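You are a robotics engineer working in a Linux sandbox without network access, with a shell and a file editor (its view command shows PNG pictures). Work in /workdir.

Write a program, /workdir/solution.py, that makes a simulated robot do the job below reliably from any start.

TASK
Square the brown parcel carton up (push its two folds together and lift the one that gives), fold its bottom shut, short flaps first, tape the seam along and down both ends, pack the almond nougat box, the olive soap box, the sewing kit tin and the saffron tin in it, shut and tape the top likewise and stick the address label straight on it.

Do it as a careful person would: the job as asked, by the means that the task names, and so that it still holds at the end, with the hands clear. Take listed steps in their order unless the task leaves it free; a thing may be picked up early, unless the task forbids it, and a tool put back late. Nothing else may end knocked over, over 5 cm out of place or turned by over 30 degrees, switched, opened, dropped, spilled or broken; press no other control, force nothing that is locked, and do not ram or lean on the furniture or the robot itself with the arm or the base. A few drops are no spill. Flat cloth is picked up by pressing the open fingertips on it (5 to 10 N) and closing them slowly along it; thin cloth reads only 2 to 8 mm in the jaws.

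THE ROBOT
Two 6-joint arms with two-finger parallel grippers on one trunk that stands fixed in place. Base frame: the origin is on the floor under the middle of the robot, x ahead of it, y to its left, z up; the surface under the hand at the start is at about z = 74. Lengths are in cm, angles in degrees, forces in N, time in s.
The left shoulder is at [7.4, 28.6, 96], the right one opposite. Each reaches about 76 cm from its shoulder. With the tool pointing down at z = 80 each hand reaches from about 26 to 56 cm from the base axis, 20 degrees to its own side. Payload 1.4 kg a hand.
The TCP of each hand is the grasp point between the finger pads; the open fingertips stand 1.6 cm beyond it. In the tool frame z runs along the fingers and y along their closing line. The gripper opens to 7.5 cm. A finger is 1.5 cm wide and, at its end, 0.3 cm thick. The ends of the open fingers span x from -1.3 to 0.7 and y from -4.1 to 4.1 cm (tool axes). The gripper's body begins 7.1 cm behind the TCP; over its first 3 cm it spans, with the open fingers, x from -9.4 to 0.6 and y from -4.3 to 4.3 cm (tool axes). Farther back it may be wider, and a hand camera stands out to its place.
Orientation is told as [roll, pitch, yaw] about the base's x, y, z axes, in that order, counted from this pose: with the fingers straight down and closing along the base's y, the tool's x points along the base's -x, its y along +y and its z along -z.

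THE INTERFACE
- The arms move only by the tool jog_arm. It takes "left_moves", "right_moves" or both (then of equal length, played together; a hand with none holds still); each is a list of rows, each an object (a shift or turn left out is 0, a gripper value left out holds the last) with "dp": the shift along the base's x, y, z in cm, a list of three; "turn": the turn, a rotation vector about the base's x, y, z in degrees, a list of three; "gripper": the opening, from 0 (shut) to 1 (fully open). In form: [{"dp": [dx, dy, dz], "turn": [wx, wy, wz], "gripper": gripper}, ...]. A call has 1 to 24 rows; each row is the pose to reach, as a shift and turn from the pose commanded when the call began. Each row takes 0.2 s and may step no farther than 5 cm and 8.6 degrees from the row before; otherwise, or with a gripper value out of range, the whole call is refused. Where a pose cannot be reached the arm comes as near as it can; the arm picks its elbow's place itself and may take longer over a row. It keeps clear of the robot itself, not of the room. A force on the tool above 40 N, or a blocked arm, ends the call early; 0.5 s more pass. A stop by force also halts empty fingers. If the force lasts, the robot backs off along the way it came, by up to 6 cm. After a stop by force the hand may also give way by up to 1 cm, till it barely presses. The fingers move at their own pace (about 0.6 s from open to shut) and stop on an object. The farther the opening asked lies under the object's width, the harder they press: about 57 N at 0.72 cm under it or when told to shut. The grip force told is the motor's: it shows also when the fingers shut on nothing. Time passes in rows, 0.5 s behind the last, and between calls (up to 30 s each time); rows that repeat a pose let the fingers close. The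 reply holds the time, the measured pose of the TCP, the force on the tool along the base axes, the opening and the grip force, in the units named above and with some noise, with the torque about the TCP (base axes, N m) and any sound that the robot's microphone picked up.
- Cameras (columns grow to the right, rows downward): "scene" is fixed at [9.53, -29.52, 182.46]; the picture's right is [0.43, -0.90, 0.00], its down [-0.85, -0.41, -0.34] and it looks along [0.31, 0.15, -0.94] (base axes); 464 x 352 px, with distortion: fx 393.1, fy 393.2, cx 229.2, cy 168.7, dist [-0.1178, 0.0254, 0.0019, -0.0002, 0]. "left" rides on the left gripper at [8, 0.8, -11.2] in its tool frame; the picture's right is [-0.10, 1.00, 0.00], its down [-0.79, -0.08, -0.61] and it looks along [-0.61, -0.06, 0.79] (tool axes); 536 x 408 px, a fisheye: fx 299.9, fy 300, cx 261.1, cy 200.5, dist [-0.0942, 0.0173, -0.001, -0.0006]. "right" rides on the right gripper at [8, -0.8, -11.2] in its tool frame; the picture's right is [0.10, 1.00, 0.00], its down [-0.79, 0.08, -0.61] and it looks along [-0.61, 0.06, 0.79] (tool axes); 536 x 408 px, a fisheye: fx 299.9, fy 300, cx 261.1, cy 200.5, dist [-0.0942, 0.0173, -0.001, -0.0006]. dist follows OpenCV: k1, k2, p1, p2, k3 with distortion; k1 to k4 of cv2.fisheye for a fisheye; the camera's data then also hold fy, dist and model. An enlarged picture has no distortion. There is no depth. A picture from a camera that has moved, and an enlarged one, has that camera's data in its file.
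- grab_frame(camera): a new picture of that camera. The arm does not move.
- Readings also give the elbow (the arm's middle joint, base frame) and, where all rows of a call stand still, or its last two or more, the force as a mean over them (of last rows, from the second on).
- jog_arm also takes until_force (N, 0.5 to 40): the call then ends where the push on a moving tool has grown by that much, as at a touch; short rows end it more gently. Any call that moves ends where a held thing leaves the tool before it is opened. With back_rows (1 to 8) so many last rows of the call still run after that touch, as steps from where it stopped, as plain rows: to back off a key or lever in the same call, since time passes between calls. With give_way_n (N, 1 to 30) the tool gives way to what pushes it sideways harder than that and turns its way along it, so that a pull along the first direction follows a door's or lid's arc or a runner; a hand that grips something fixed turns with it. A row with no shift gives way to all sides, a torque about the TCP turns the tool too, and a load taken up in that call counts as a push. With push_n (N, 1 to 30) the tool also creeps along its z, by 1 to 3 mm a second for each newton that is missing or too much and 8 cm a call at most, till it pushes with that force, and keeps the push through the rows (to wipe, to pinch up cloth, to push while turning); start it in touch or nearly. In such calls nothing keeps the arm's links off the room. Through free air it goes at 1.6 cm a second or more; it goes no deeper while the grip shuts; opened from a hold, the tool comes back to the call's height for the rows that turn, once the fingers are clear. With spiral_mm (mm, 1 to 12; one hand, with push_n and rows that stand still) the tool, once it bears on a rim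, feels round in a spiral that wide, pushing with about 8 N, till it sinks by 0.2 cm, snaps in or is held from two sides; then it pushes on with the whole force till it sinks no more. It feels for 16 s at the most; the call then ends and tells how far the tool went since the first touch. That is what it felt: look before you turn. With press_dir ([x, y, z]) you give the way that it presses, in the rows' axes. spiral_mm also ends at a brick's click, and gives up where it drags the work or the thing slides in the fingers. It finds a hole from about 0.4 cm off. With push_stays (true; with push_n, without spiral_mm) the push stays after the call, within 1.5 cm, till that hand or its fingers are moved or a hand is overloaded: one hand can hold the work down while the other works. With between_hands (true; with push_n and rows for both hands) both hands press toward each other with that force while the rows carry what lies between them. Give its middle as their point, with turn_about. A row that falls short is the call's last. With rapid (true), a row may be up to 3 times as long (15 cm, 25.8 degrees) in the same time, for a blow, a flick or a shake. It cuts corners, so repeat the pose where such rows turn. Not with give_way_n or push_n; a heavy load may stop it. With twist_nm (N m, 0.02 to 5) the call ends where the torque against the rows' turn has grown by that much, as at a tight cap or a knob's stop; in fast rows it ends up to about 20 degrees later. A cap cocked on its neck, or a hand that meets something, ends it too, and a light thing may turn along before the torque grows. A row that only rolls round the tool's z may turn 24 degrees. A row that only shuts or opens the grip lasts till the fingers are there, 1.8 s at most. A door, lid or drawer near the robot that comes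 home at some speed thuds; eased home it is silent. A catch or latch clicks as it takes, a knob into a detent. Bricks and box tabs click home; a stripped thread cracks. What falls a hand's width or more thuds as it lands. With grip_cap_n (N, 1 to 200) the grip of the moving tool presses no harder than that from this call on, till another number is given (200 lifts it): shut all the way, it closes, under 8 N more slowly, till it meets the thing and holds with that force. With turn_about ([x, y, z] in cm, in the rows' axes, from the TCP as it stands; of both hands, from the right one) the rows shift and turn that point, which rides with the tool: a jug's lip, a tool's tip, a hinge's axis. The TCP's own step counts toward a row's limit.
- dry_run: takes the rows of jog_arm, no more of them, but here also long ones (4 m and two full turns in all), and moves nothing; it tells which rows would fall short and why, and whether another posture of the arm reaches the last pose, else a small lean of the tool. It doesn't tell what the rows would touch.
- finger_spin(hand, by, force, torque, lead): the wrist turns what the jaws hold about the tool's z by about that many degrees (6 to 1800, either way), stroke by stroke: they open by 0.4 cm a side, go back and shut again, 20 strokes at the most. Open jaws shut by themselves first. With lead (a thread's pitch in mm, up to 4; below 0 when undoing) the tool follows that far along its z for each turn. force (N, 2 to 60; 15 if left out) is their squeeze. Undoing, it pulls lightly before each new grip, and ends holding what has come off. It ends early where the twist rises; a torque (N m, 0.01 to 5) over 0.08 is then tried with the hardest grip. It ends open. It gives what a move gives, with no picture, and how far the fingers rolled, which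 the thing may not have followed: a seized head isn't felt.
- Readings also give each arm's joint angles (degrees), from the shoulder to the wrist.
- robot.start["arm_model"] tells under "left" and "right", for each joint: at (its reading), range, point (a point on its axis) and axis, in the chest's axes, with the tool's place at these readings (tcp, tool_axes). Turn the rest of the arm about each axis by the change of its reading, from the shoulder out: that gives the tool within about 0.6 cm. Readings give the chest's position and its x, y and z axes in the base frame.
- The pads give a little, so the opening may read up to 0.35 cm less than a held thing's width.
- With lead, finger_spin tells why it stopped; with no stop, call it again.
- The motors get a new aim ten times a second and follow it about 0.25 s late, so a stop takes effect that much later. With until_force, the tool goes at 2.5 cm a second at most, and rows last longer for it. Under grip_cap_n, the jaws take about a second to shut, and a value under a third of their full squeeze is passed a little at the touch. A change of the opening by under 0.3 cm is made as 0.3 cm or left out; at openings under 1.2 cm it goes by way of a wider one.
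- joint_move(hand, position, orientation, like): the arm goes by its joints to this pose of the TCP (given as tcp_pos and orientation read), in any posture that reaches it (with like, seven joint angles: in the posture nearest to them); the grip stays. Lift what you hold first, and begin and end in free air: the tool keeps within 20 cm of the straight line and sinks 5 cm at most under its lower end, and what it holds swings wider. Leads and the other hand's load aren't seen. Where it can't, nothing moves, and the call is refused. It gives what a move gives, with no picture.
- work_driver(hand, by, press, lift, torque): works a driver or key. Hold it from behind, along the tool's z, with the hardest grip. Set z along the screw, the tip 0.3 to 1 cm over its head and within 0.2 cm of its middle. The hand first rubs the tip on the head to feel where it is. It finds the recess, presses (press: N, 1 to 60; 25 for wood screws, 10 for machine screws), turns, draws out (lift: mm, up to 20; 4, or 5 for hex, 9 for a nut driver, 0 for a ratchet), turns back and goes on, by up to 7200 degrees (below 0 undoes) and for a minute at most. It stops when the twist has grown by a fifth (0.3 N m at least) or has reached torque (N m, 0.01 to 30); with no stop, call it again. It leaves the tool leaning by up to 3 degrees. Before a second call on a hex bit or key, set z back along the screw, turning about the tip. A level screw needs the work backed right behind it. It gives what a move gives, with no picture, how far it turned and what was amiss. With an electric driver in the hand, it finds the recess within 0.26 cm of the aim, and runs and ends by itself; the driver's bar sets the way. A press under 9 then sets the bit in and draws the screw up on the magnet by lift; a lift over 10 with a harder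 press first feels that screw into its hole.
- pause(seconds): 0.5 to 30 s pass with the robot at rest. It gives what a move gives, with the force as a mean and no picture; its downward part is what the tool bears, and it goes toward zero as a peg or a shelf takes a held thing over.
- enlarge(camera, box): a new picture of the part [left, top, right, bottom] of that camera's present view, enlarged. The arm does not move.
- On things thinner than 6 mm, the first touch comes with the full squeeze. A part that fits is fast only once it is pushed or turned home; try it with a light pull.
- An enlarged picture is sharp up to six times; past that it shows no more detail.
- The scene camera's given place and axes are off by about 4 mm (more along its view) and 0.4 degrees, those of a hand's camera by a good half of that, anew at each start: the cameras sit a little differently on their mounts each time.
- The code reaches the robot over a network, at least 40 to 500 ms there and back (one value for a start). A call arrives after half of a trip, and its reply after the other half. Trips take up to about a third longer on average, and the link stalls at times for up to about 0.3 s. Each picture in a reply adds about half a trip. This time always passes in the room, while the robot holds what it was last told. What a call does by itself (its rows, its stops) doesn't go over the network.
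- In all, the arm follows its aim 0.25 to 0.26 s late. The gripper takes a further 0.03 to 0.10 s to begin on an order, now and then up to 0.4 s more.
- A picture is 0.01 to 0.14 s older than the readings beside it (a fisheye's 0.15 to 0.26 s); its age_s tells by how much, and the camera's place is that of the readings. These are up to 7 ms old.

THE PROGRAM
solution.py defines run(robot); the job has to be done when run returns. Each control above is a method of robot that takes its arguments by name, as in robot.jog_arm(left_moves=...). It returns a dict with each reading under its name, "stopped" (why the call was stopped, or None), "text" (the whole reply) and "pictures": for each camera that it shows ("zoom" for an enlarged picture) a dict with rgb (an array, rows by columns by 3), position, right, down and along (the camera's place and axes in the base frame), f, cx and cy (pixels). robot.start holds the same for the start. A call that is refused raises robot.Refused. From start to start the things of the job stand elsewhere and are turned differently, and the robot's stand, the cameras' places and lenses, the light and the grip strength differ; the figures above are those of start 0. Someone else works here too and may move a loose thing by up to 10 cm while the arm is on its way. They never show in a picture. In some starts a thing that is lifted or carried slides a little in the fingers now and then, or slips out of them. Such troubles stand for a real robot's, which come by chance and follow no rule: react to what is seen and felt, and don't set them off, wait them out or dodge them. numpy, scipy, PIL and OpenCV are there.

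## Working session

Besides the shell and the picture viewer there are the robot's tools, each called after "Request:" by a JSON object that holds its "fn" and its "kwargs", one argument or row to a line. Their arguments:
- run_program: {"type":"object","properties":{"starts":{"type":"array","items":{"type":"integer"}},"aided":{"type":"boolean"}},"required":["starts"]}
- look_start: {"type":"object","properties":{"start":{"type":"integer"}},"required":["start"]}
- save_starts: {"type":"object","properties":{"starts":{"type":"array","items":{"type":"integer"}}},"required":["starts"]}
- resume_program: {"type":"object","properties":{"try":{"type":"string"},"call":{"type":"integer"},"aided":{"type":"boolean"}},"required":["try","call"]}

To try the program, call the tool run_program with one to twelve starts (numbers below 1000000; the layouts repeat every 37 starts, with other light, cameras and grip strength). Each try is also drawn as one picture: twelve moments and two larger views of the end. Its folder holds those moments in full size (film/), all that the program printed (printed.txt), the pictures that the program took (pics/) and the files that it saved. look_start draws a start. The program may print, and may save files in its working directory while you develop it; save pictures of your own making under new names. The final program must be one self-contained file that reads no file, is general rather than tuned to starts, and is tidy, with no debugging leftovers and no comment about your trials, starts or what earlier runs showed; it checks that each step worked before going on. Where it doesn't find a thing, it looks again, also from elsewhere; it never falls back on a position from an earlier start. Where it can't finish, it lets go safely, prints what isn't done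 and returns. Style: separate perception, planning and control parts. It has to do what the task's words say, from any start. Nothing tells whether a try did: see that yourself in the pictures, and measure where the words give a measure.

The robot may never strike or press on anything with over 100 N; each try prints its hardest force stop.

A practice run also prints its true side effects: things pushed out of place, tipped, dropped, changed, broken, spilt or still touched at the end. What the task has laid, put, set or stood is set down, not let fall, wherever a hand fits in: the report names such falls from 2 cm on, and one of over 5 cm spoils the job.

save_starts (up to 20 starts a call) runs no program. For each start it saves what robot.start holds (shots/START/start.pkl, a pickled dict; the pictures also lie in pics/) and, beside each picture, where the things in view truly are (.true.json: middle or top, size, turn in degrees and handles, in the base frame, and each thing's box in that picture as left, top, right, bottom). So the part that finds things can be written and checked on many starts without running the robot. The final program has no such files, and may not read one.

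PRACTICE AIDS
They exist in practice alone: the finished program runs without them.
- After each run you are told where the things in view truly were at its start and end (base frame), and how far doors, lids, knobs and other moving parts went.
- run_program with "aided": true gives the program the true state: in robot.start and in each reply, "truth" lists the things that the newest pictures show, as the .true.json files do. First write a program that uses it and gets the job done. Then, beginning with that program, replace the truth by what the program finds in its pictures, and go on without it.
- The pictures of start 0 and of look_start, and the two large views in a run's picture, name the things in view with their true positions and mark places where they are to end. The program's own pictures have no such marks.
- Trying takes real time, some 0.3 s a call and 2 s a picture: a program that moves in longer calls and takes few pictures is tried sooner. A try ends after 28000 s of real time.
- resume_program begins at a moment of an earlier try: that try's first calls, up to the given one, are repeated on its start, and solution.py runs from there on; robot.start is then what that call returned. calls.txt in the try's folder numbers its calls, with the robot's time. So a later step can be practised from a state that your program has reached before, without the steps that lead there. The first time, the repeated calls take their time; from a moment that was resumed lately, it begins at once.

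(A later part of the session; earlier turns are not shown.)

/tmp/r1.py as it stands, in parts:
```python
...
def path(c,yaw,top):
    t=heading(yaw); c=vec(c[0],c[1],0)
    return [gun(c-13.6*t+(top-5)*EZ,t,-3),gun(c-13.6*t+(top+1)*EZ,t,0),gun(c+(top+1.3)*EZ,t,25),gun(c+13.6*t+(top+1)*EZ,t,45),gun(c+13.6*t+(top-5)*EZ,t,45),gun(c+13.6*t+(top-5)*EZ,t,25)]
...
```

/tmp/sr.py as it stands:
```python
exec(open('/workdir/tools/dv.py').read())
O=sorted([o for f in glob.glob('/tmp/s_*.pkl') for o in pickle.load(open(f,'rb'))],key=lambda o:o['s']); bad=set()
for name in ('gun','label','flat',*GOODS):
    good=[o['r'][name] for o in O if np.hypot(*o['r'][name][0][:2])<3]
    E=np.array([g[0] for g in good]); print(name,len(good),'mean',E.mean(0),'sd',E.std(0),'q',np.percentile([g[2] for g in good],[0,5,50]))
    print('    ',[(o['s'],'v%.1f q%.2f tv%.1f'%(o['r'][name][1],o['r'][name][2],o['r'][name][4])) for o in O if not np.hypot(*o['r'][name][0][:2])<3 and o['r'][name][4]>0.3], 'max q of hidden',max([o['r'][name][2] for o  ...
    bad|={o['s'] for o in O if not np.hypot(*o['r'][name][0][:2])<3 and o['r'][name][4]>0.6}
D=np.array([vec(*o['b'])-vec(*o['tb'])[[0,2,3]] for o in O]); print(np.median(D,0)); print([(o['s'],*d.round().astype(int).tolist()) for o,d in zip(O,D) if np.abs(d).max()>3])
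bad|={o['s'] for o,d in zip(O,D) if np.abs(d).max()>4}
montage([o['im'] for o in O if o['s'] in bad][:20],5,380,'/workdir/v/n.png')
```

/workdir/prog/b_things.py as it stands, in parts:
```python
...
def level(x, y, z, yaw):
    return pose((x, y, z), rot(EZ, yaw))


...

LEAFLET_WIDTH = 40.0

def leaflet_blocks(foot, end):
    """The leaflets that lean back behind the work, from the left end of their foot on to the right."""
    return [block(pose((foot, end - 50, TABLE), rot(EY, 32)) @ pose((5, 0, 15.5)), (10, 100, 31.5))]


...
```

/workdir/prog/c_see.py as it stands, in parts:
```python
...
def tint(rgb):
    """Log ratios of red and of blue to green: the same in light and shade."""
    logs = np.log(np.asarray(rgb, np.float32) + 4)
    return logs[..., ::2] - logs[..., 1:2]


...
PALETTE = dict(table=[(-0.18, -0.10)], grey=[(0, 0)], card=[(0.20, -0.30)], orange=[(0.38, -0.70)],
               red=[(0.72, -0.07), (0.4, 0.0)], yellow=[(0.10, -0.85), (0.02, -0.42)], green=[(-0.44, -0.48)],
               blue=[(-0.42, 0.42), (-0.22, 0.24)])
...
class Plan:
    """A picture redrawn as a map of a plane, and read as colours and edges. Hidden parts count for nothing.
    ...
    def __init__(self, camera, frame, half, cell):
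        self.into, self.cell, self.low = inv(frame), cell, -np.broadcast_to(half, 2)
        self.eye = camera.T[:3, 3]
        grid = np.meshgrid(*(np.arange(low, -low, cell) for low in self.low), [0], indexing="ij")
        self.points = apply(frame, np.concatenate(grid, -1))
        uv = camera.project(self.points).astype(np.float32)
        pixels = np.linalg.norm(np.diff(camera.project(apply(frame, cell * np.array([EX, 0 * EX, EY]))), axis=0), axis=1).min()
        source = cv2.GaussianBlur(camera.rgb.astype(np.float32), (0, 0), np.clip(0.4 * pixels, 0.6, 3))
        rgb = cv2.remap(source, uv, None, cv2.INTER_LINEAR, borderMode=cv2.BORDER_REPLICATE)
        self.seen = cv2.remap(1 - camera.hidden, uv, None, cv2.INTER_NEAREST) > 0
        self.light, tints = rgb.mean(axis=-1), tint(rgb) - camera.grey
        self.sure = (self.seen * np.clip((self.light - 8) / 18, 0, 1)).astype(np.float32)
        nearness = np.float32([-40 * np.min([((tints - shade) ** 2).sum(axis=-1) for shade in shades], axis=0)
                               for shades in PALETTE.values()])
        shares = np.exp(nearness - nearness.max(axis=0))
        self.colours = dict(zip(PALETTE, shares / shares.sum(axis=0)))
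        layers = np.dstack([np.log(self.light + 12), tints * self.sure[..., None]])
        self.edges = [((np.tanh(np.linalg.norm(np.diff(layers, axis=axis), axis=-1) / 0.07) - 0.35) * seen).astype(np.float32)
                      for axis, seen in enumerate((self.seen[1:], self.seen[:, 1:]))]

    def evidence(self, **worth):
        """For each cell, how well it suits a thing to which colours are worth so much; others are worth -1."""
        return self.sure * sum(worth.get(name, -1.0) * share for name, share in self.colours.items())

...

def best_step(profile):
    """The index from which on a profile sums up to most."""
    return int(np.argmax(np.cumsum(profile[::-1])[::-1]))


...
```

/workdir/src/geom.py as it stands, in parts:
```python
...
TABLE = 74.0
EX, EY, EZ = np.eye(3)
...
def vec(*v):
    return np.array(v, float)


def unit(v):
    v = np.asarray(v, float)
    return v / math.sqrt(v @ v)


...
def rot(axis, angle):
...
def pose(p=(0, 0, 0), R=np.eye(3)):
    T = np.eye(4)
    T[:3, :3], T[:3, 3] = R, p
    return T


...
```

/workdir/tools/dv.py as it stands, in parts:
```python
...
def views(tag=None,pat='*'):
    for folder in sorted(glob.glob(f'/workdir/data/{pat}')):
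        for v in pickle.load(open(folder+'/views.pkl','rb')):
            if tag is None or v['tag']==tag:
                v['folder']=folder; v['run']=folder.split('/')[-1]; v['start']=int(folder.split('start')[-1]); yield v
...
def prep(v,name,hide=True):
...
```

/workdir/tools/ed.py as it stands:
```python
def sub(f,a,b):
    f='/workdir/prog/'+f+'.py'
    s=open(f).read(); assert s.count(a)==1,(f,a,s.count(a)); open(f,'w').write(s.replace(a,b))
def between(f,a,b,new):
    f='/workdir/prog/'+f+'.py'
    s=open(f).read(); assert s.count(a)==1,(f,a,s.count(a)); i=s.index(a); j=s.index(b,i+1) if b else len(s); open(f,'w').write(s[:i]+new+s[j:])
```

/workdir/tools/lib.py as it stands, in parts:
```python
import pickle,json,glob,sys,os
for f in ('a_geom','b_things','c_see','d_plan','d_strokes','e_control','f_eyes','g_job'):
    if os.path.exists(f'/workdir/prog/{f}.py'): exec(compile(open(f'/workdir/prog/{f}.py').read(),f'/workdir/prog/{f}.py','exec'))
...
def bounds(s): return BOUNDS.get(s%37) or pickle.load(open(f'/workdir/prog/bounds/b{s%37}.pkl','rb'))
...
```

```bash
cd /workdir; export OMP_NUM_THREADS=1 OPENBLAS_NUM_THREADS=1; python3 - <<'E'
import sys; sys.path.insert(0,'tools')
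from ed import *
between('c_see','def best_step','# -----','''def steepest(plan, axis, width):
    """The point along an axis of a map beyond which it is most greener than before, over this width."""
    greenness = np.clip(plan.tints @ unit(PALETTE["table"][0]), 0, 0.2)
    counts = plan.sure * (plan.colours["table"] + plan.colours["grey"])
    window = np.ones(round(width / plan.cell))
    means = (np.convolve((greenness * counts).sum(axis=1 - axis), window, "valid") + 0.1 * len(window)) \\
        / (np.convolve(counts.sum(axis=1 - axis), window, "valid") + len(window))
    return np.moveaxis(plan.points, axis, 0)[np.argmax(means[len(window):] - means[:-len(window)]) + len(window), 0]


def find_bounds(camera, beside):
    """The table's near edge (x), and the foot (x) and left end (y) of the leaflet that stands right of this y."""
    plan = Plan(camera, pose((29, -30, TABLE)), (13, 60), 0.3)
    bare = plan.evidence(table=1.0, card=0.0, red=0.0, orange=0.0).sum(axis=1) + 2
    near = plan.points[np.argmin(np.cumsum(bare)), 0, 0]
    foot = steepest(Plan(camera, level(near + 43, beside - 26, TABLE, 180), (14, 10), 0.3), 0, 3)[0]
    board = pose((foot, beside - 7, TABLE), rot(EY, LEAFLET_LEAN - 90)) @ pose((3.5, 0, 0))
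    return near, foot, steepest(Plan(camera, board, (2.5, 24), 0.3), 1, 5)[1]


''')
sub('c_see','''        self.light, tints = rgb.mean(axis=-1), tint(rgb) - camera.grey
''','''        self.light = rgb.mean(axis=-1)
        self.tints = tints = tint(rgb) - camera.grey
''')
sub('b_things','LEAFLET_WIDTH = 40.0','LEAFLET_LEAN = 32.0'); sub('b_things','rot(EY, 32)','rot(EY, LEAFLET_LEAN)')
E
cat > /tmp/w.py <<'E'
exec(open('/workdir/tools/dv.py').read())
ims=[]
for v in views('survey'):
    cam=prep(v,'scene'); g=v['room']['poses']['gun'][1,3]; b=find_bounds(cam,g); print(v['start'],(vec(*b)-vec(*bounds(v['start']))[[0,2,3]]).round(),end=' ')
E
python3 /tmp/w.py; echo; (python3 /tmp/s.py 0 & python3 /tmp/s.py 1; wait); python3 /tmp/sr.py | cut -c1-700
```

```text
2 [-0. -0. -0.] 22 [-1.  0.  8.] 31 [-1. -1. -1.] 33 [1. 2. 1.] 35 [-0.  0. -4.] 36 [ 0.  0. -1.] 41 [-1.  0. -2.] 44 [-0. -0. -0.] 47 [-1. -3.  2.] 53 [-0. -0.  0.] 54 [-0.  0.  1.] 9 [-2. -1. -1.] 
gun 77 mean [ 0.46  0.27 -0.04] sd [0.8  0.93 9.97] q [0.49 0.71 0.89]
     [(3, 'v1.0 q0.85 tv1.0'), (9, 'v0.6 q0.75 tv0.5'), (40, 'v1.0 q0.87 tv1.0'), (77, 'v1.0 q0.89 tv1.0')] max q of hidden 0.890934
label 74 mean [ 0.24  0.29 -0.31] sd [0.74 0.79 5.67] q [0.07 0.17 0.29]
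     [(16, 'v1.0 q0.35 tv0.7'), (41, 'v0.0 q0.22 tv1.0'), (107, 'v0.8 q0.43 tv0.6')] max q of hidden 0.43260342
flat 83 mean [0.1  0.3  0.36] sd [0.69 0.61 0.5 ] q [0.61 0.69 0.8 ]
     [(58, 'v0.6 q0.73 tv0.6')] max q of hidden 0.732666
almond nougat box 76 mean [0.14 0.16 0.  ] sd [0.62 0.57 1.01] q [0.43 0.47 0.52]
     [(13, 'v1.0 q0.15 tv0.3'), (32, 'v1.0 q0.12 tv0.3')] max q of hidden 0.15523002
olive soap box 65 mean [ 0.14  0.12 -0.06] sd [ 0.68  0.74 13.7 ] q [0.39 0.45 0.54]
     [(78, 'v0.6 q0.71 tv0.6')] max q of hidden 0.71297157
sewing kit tin 64 mean [ 0.1   0.2  -0.27] sd [0.75 0.64 1.7 ] q [0.49 0.58 0.64]
     [(47, 'v0.9 q0.57 tv0.3'), (52, 'v0.6 q0.36 tv0.4'), (57, 'v1.0 q0.61 tv0.7'), (70, 'v0.9 q0.51 tv0.7')] max q of hidden 0.60798806
saffron tin 75 mean [ 0.02  0.15 -3.07] sd [ 0.74  0.64 14.01] q [0.28 0.51 0.65]
     [] max q of hidden 0.30993226
[-0.3  -0.   -0.41]
[(13, -1, 0, -8), (15, 0, 2, 5), (16, 0, 0, -4), (20, -2, 1, -15), (22, -1, 0, -17), (24, 0, 1, -8), (28, -1, -1, -4), (32, -1, 0, -10), (35, 0, 1, -4), (41, -1, -8, 31), (50, 0, 1, -21), (51, -1, 0, 6), (52, 1, 2, -18), (55, 3, 0, 3), (57, 0, 0, -13), (61, 0, 0, -10), (65, 0, 0, -5), (69, 0, 1, -10), (72, 1, 2, -4), (84, -1, -5, 8), (88, 0, 0, 13), (93, 0, 1, 9), (94, 1, 0, -16), (96, 0, 2, -7), (109, 1, 1, -4)]
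```

View /workdir/v/n.png

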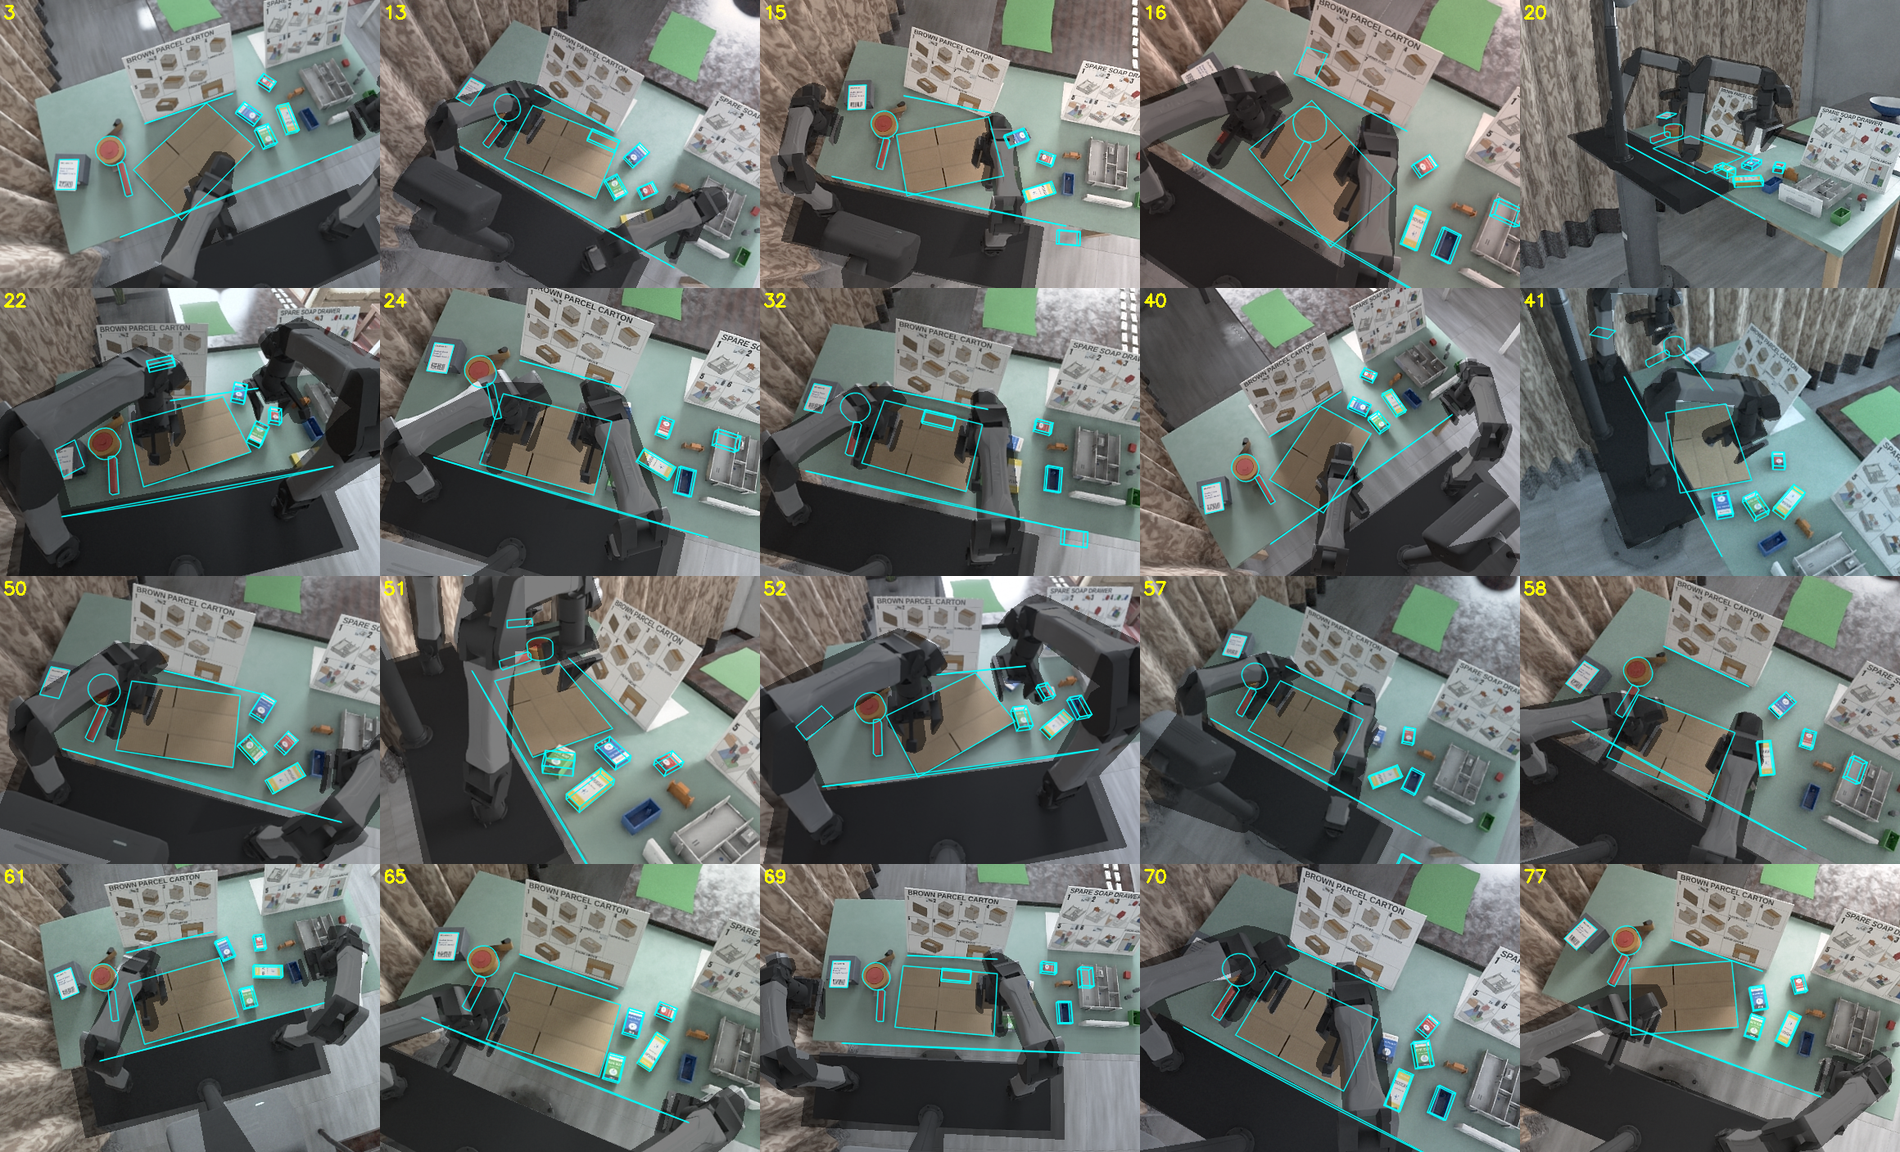

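```bash
cd /workdir; wc -l prog/* dev/*.py | grep -v layouts; cat build.sh; cat prog/a_geom.py prog/b_things.py
```

```text
    198 prog/a_geom.py
    131 prog/b_things.py
      0 prog/bounds
    341 prog/c_see.py
    185 prog/d_plan.py
    476 prog/d_strokes.py
    164 prog/e_control.py
    514 prog/g_job.py
    121 dev/log.py
     13 dev/probe.py
     69 dev/truth_eyes.py
   2214 total
#!/bin/bash
# build.sh [extra dev files...] ; stdin is put before the dev files
cd /workdir; cat prog/[a-h]_*.py - "$@" > solution.py; python3 -m py_compile solution.py
import itertools
import math

import cv2
import numpy as np
from scipy import ndimage, optimize
from scipy.sparse.csgraph import dijkstra
from scipy.spatial.distance import cdist
from scipy.spatial.transform import Rotation

# ======================================================================================
# Geometry: poses are 4x4 matrices in the base frame, lengths in cm, angles in degrees
# ======================================================================================

TABLE = 74.0
EX, EY, EZ = np.eye(3)
TOOL_DOWN = np.diag([-1.0, 1.0, -1.0])
HANDS = ("left", "right")


def vec(*v):
    return np.array(v, float)


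def unit(v):
    v = np.asarray(v, float)
    return v / math.sqrt(v @ v)


def sind(a):
    return np.sin(np.radians(a))


def cosd(a):
    return np.cos(np.radians(a))


def wrap(a, period=360.0):
    return (a + period / 2) % period - period / 2


def rot(axis, angle):
    x, y, z = unit(axis)
    c, s = math.cos(math.radians(angle)), math.sin(math.radians(angle))
    v = 1 - c
    return np.array([[c + x * x * v, x * y * v - z * s, x * z * v + y * s],
                     [y * x * v + z * s, c + y * y * v, y * z * v - x * s],
                     [z * x * v - y * s, z * y * v + x * s, c + z * z * v]])


def from_rotvec(w):
    return Rotation.from_rotvec(w, degrees=True).as_matrix()


def rotvec(R):
    return Rotation.from_matrix(R).as_rotvec(degrees=True)


def pose(p=(0, 0, 0), R=np.eye(3)):
    T = np.eye(4)
    T[:3, :3], T[:3, 3] = R, p
    return T


def inv(T):
    return pose(-T[:3, :3].T @ T[:3, 3], T[:3, :3].T)


def apply(T, points):
    return np.asarray(points, float) @ T[:3, :3].T + T[:3, 3]


def shifted(T, d):
    return pose(T[:3, 3] + np.asarray(d, float), T[:3, :3])


def turn_about(point, axis, angle):
    R = rot(axis, angle)
    return pose(np.asarray(point, float) - R @ np.asarray(point, float), R)


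def blend(A, B, s):
    w = rotvec(B[:3, :3] @ A[:3, :3].T)
    return pose(A[:3, 3] + s * (B[:3, 3] - A[:3, 3]), from_rotvec(s * w) @ A[:3, :3])


def apart(A, B):
    """Distance and angle between two poses."""
    return np.linalg.norm(A[:3, 3] - B[:3, 3]), np.linalg.norm(rotvec(B[:3, :3] @ A[:3, :3].T))


def tool_axes(z, y):
    """Tool orientation with the fingers along z, closing as nearly along y as they can."""
    z = unit(z)
    y = unit(np.asarray(y, float) - z * (z @ np.asarray(y, float)))
    return np.column_stack([np.cross(y, z), y, z])


def down(yaw=0.0, lean=0.0, side=0.0):
    """Fingers down at this yaw; lean swings them away from the camera's side, side to the left."""
    return rot(EZ, yaw) @ rot(EX, side) @ rot(EY, -lean) @ TOOL_DOWN


def yaw_of(v):
    return math.degrees(math.atan2(v[1], v[0]))


def heading(yaw):
    return vec(cosd(yaw), sind(yaw), 0.0)


# ======================================================================================
# Arm kinematics. Joints: base yaw, shoulder, elbow, wrist pitch, wrist yaw, roll
# ======================================================================================

ARM_FOOT = {"left": vec(6, 30, 96), "right": vec(6, -30, 96)}
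MIRROR = {"left": -1.0, "right": 1.0}
JOINT_LOW = vec(-148, -88, 2, -88, 2, -118)
JOINT_HIGH = vec(173, 118, 167, 88, 178, 118)
SHOULDER_OUT, UPPER_ARM, FOREARM, WRIST_LINK = 2.0, 26.4, (24.5, 6.0), 7.4
WRIST_TO_TCP = vec(4.4, 0.0, 16.63)
FLANGE_AXES = np.array([[0.0, 0, 1], [0, 1, 0], [-1, 0, 0]])


def arm_frames(hand, q):
    """Frames at the foot, shoulder, elbow, wrist pitch joint, wrist centre and TCP."""
    m = MIRROR[hand]
    foot = pose(ARM_FOOT[hand], rot(EZ, m * q[0]))
    shoulder = foot @ pose((SHOULDER_OUT, 0, 0), rot(EY, q[1]))
    elbow = shoulder @ pose((0, 0, UPPER_ARM), rot(EY, q[2] - 90))
    pitch = elbow @ pose((FOREARM[0], 0, FOREARM[1]), rot(EY, q[3]))
    wrist = pitch @ pose((WRIST_LINK, 0, 0), rot(EZ, -m * (q[4] - 90)))
    tcp = wrist @ pose(R=rot(EX, m * q[5]) @ FLANGE_AXES) @ pose(WRIST_TO_TCP)
    return foot, shoulder, elbow, pitch, wrist, tcp


def joints_for(hand, T):
    """Elbow-up joint angles for a TCP pose and their least distance to a limit (below 0: out of reach)."""
    m = MIRROR[hand]
    w = T[:3, 3] - T[:3, :3] @ WRIST_TO_TCP - ARM_FOOT[hand]
    a = math.atan2(w[1], w[0])
    c, s = math.cos(a), math.sin(a)
    R = np.array([[c, s, 0], [-s, c, 0], [0, 0, 1]]) @ T[:3, :3]
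    z = R[:, 2]
    swing = math.asin(max(-1.0, min(1.0, z[1])))
    phi = math.atan2(-z[2], z[0])
    if phi < -math.pi / 2:
        phi += 2 * math.pi
    up = vec(math.sin(phi), 0, math.cos(phi))
    roll = math.atan2(R[:, 1] @ up, -R[:, 0] @ up)
    r = math.hypot(w[0], w[1]) - SHOULDER_OUT - WRIST_LINK * math.cos(phi)
    h = w[2] + WRIST_LINK * math.sin(phi)
    fore, d = math.hypot(*FOREARM), math.hypot(r, h)
    spare = UPPER_ARM + fore - d
    bend = math.acos(max(-1.0, min(1.0, (d * d - UPPER_ARM ** 2 - fore ** 2) / (2 * UPPER_ARM * fore))))
    q2 = math.atan2(r, h) - math.atan2(fore * math.sin(bend), UPPER_ARM + fore * math.cos(bend))
    q3 = bend + math.atan2(FOREARM[1], FOREARM[0])
    q = np.degrees([m * a, q2, q3, phi - q2 - q3 + math.pi / 2, math.pi / 2 - m * swing, m * roll])
    return q, min(np.min(q - JOINT_LOW), np.min(JOINT_HIGH - q), spare * 6.0)


def reach(hand, T):
    return joints_for(hand, T)[1]


JOINT_STIFFNESS = vec(80, 80, 80, 10, 10, 10)


def jacobian(hand, q):
    """Maps joint turns (rad) to the TCP's shift (m) and turn (rad)."""
    m = MIRROR[hand]
    foot, shoulder, elbow, pitch, wrist, tcp = arm_frames(hand, q)
    joints = [(foot, m * EZ), (shoulder, EY), (elbow, EY), (pitch, EY), (wrist, -m * EZ), (wrist, m * EX)]
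    J = np.zeros((6, 6))
    for i, (T, a) in enumerate(joints):
        J[3:, i] = T[:3, :3] @ a
        J[:3, i] = np.cross(J[3:, i], tcp[:3, 3] - T[:3, 3]) / 100
    return J


def exerting(hand, T, loads):
    """The pose to command so that the soft arm stands at T while it exerts these (force, point) loads."""
    if not loads:
        return T
    q = joints_for(hand, T)[0]
    wrench = sum(np.concatenate([force, np.cross((point - T[:3, 3]) / 100, force)]) for force, point in loads)
    bent = q + np.degrees(jacobian(hand, q).T @ wrench / JOINT_STIFFNESS)
    return arm_frames(hand, bent)[-1] @ inv(arm_frames(hand, q)[-1]) @ T


def pressing(hand, T, force, point=None):
    return exerting(hand, T, [(np.asarray(force, float), T[:3, 3] if point is None else np.asarray(point, float))])


def joint_path(hand, A, B, count=12):
    """Poses from A to B along which every joint turns steadily."""
    qa, qb = joints_for(hand, A)[0], joints_for(hand, B)[0]
    return [arm_frames(hand, qa + (qb - qa) * k / count)[-1] for k in range(1, count)] + [B]


# ======================================================================================
# The things of the job. A block is a (frame, half sizes) pair, a ball (x, y, z, radius)
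# ======================================================================================

def block(T, size):
    return T, np.asarray(size, float) / 2


def span(low, high):
    return block(pose((vec(*low) + vec(*high)) / 2), vec(*high) - vec(*low))


def placed(T, balls):
    return np.column_stack([apply(T, balls[:, :3]), balls[:, 3]])


def level(x, y, z, yaw):
    return pose((x, y, z), rot(EZ, yaw))


LONG, SHORT, WALL, FLAP, CARD, FLAT = 24.35, 17.35, 10.1, 8.5, 0.35, 41.2
TOP, END = WALL / 2 + CARD, (LONG + CARD) / 2
SIDES = {"left": (EY, LONG), "right": (-EY, LONG), "far": (EX, SHORT), "near": (-EX, SHORT)}


class Carton:
    """The squared carton. Its frame lies amid the walls, y along the long ones, z along the tube.

    place is (x, y, yaw, tilt): at tilt 0 it lies with its +z end to the robot, at 90 it stands.
    upper and lower hold how far the flaps at its +z and -z ends are folded in (90: shut),
    skew by how much the tube falls short of square."""

    def __init__(self, place, upper=0.0, lower=0.0, skew=0.0):
        self.place, self.lower, self.skew = vec(*place), lower, skew
        self.upper = dict(upper) if isinstance(upper, dict) else dict.fromkeys(SIDES, upper)
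        x, y, self.yaw, tilt = self.place
        height = (SHORT + CARD) / 2 * cosd(tilt) + (TOP if lower else WALL / 2 + FLAP) * sind(tilt)
        self.T = pose((x, y, TABLE + height), rot(EZ, self.yaw) @ rot(EY, tilt - 90))

    def moved(self, place):
        return Carton(place, self.upper, self.lower, self.skew)

    def folded(self, **angles):
        return Carton(self.place, {**self.upper, **angles}, self.lower, self.skew)

    def shut(self):
        return Carton(self.place, 90, self.lower)

    def outward(self, side):
        return self.T[:3, :3] @ SIDES[side][0]

    def flap_frame(self, side, angle, end=1):
        """Frame on a flap's crease: z along the flap, x out of its outer face."""
        out, across = SIDES[side]
        x, z = out * cosd(angle) + end * EZ * sind(angle), end * EZ * cosd(angle) - out * sind(angle)
        axes, shear = np.column_stack([x, np.cross(z, x), z]), rot(EZ, -self.skew)
        if side in ("near", "far"):
            return self.T @ pose(shear @ out * across / 2 + end * EZ * TOP, axes)
        return self.T @ pose(out * across / 2 + end * EZ * WALL / 2, shear @ axes)

    def blocks(self, without=()):
        found = []
        for side, (out, across) in SIDES.items():
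            width = LONG + SHORT - across
            found.append(block(self.flap_frame(side, 0) @ pose((0, 0, -WALL / 2)), (CARD, width, WALL)))
            flaps = [self.flap_frame(side, self.lower, -1)] + [self.flap_frame(side, self.upper[side])] * (side not in without)
            found += [block(frame @ pose((0, 0, FLAP / 2)), (CARD, width, FLAP)) for frame in flaps]
        return found


# The tape gun's frame has x from the handle to the roller and z along the roller.
ROLLER, ROLLER_RADIUS, ROLL, HANDLE = vec(14.1, -5.1, 0), 1.25, vec(3.7, 0.9, 0), vec(-9.0, -1.7, 0)
GUN_WEIGHT, GUN_MIDDLE, GUN_HEIGHT, HANDLE_WIDTH = 4.0, vec(2, 0, 0), 5.8, 2.2
GUN_BODY = np.array([(x, -1.7, 0, 1.6) for x in (-14, -11, -8, -5)] + [(9.5, -4, 0, 2.9)]
                    + [(3.7 + 3.4 * cosd(a), 0.9 + 3.4 * sind(a), z, 2.0) for a in range(0, 360, 45) for z in (-0.9, 0.9)])


def gun_blocks(gun):
    return [block(gun @ pose(middle), size) for middle, size in
            ((HANDLE, (13, 3, 3)), (ROLL, (11, 11, GUN_HEIGHT)), ((12, -3.5, 0), (7, 6, GUN_HEIGHT)))]


# A good's frame lies in its middle, y along its length.
NOUGAT, SOAP, SEWING, SAFFRON = "almond nougat box", "olive soap box", "sewing kit tin", "saffron tin"
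GOODS = {NOUGAT: (5.0, 12.5, 2.6), SOAP: (5.4, 8.5, 3.4), SEWING: (5.6, 9.2, 2.4), SAFFRON: (4.6, 6.6, 2.4)}

# The label's frame lies in its middle, x along its length away from the end that overhangs the feeder.
LABEL, FEEDER_HEIGHT = vec(11.4, 7.6), 7.5


def feeder_blocks(label):
    return [block(label @ pose((2.7, 0, -FEEDER_HEIGHT / 2 - 0.1)), (11.8, 12, FEEDER_HEIGHT))]


LEAFLET_LEAN = 32.0


def leaflet_blocks(foot, end):
    """The leaflets that lean back behind the work, from the left end of their foot on to the right."""
    return [block(pose((foot, end - 50, TABLE), rot(EY, LEAFLET_LEAN)) @ pose((5, 0, 15.5)), (10, 100, 31.5))]


TRUNK_FRONT = 17.0


class Room:
    """What is known to stand around: lists of blocks by name, the poses of loose things, and the carton."""

    def __init__(self):
        self.things = {"table": [span((17, -120, 60), (120, 80, TABLE))],
                       "trunk": [span((-20, -52, 60), (TRUNK_FRONT, 52, 86)), span((-20, -5, 60), (-1, 5, 170))],
                       "wall": [span((-40, 42, 60), (120, 90, 170))]}
        self.poses, self.homes, self.carton, self.near_edge = {}, {}, None, 17.0

    def put(self, name, T):
        self.poses[name] = T
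        self.homes.setdefault(name, T)
        self.things[name] = ([block(T, GOODS[name])] if name in GOODS else gun_blocks(T) if name == "gun" else
                             feeder_blocks(T) if name == "label" else [block(T, (WALL + 2 * FLAP, FLAT, 2))])

    def take(self, name):
        self.things.pop(name, None)
        return self.poses[name]

    def blocks(self, without=()):
        found = [b for name, blocks in self.things.items() if name not in without for b in blocks]
        if self.carton is not None and "carton" not in without:
            found += self.carton.blocks(without)
        return foundwc: prog/bounds: Is a directory
```

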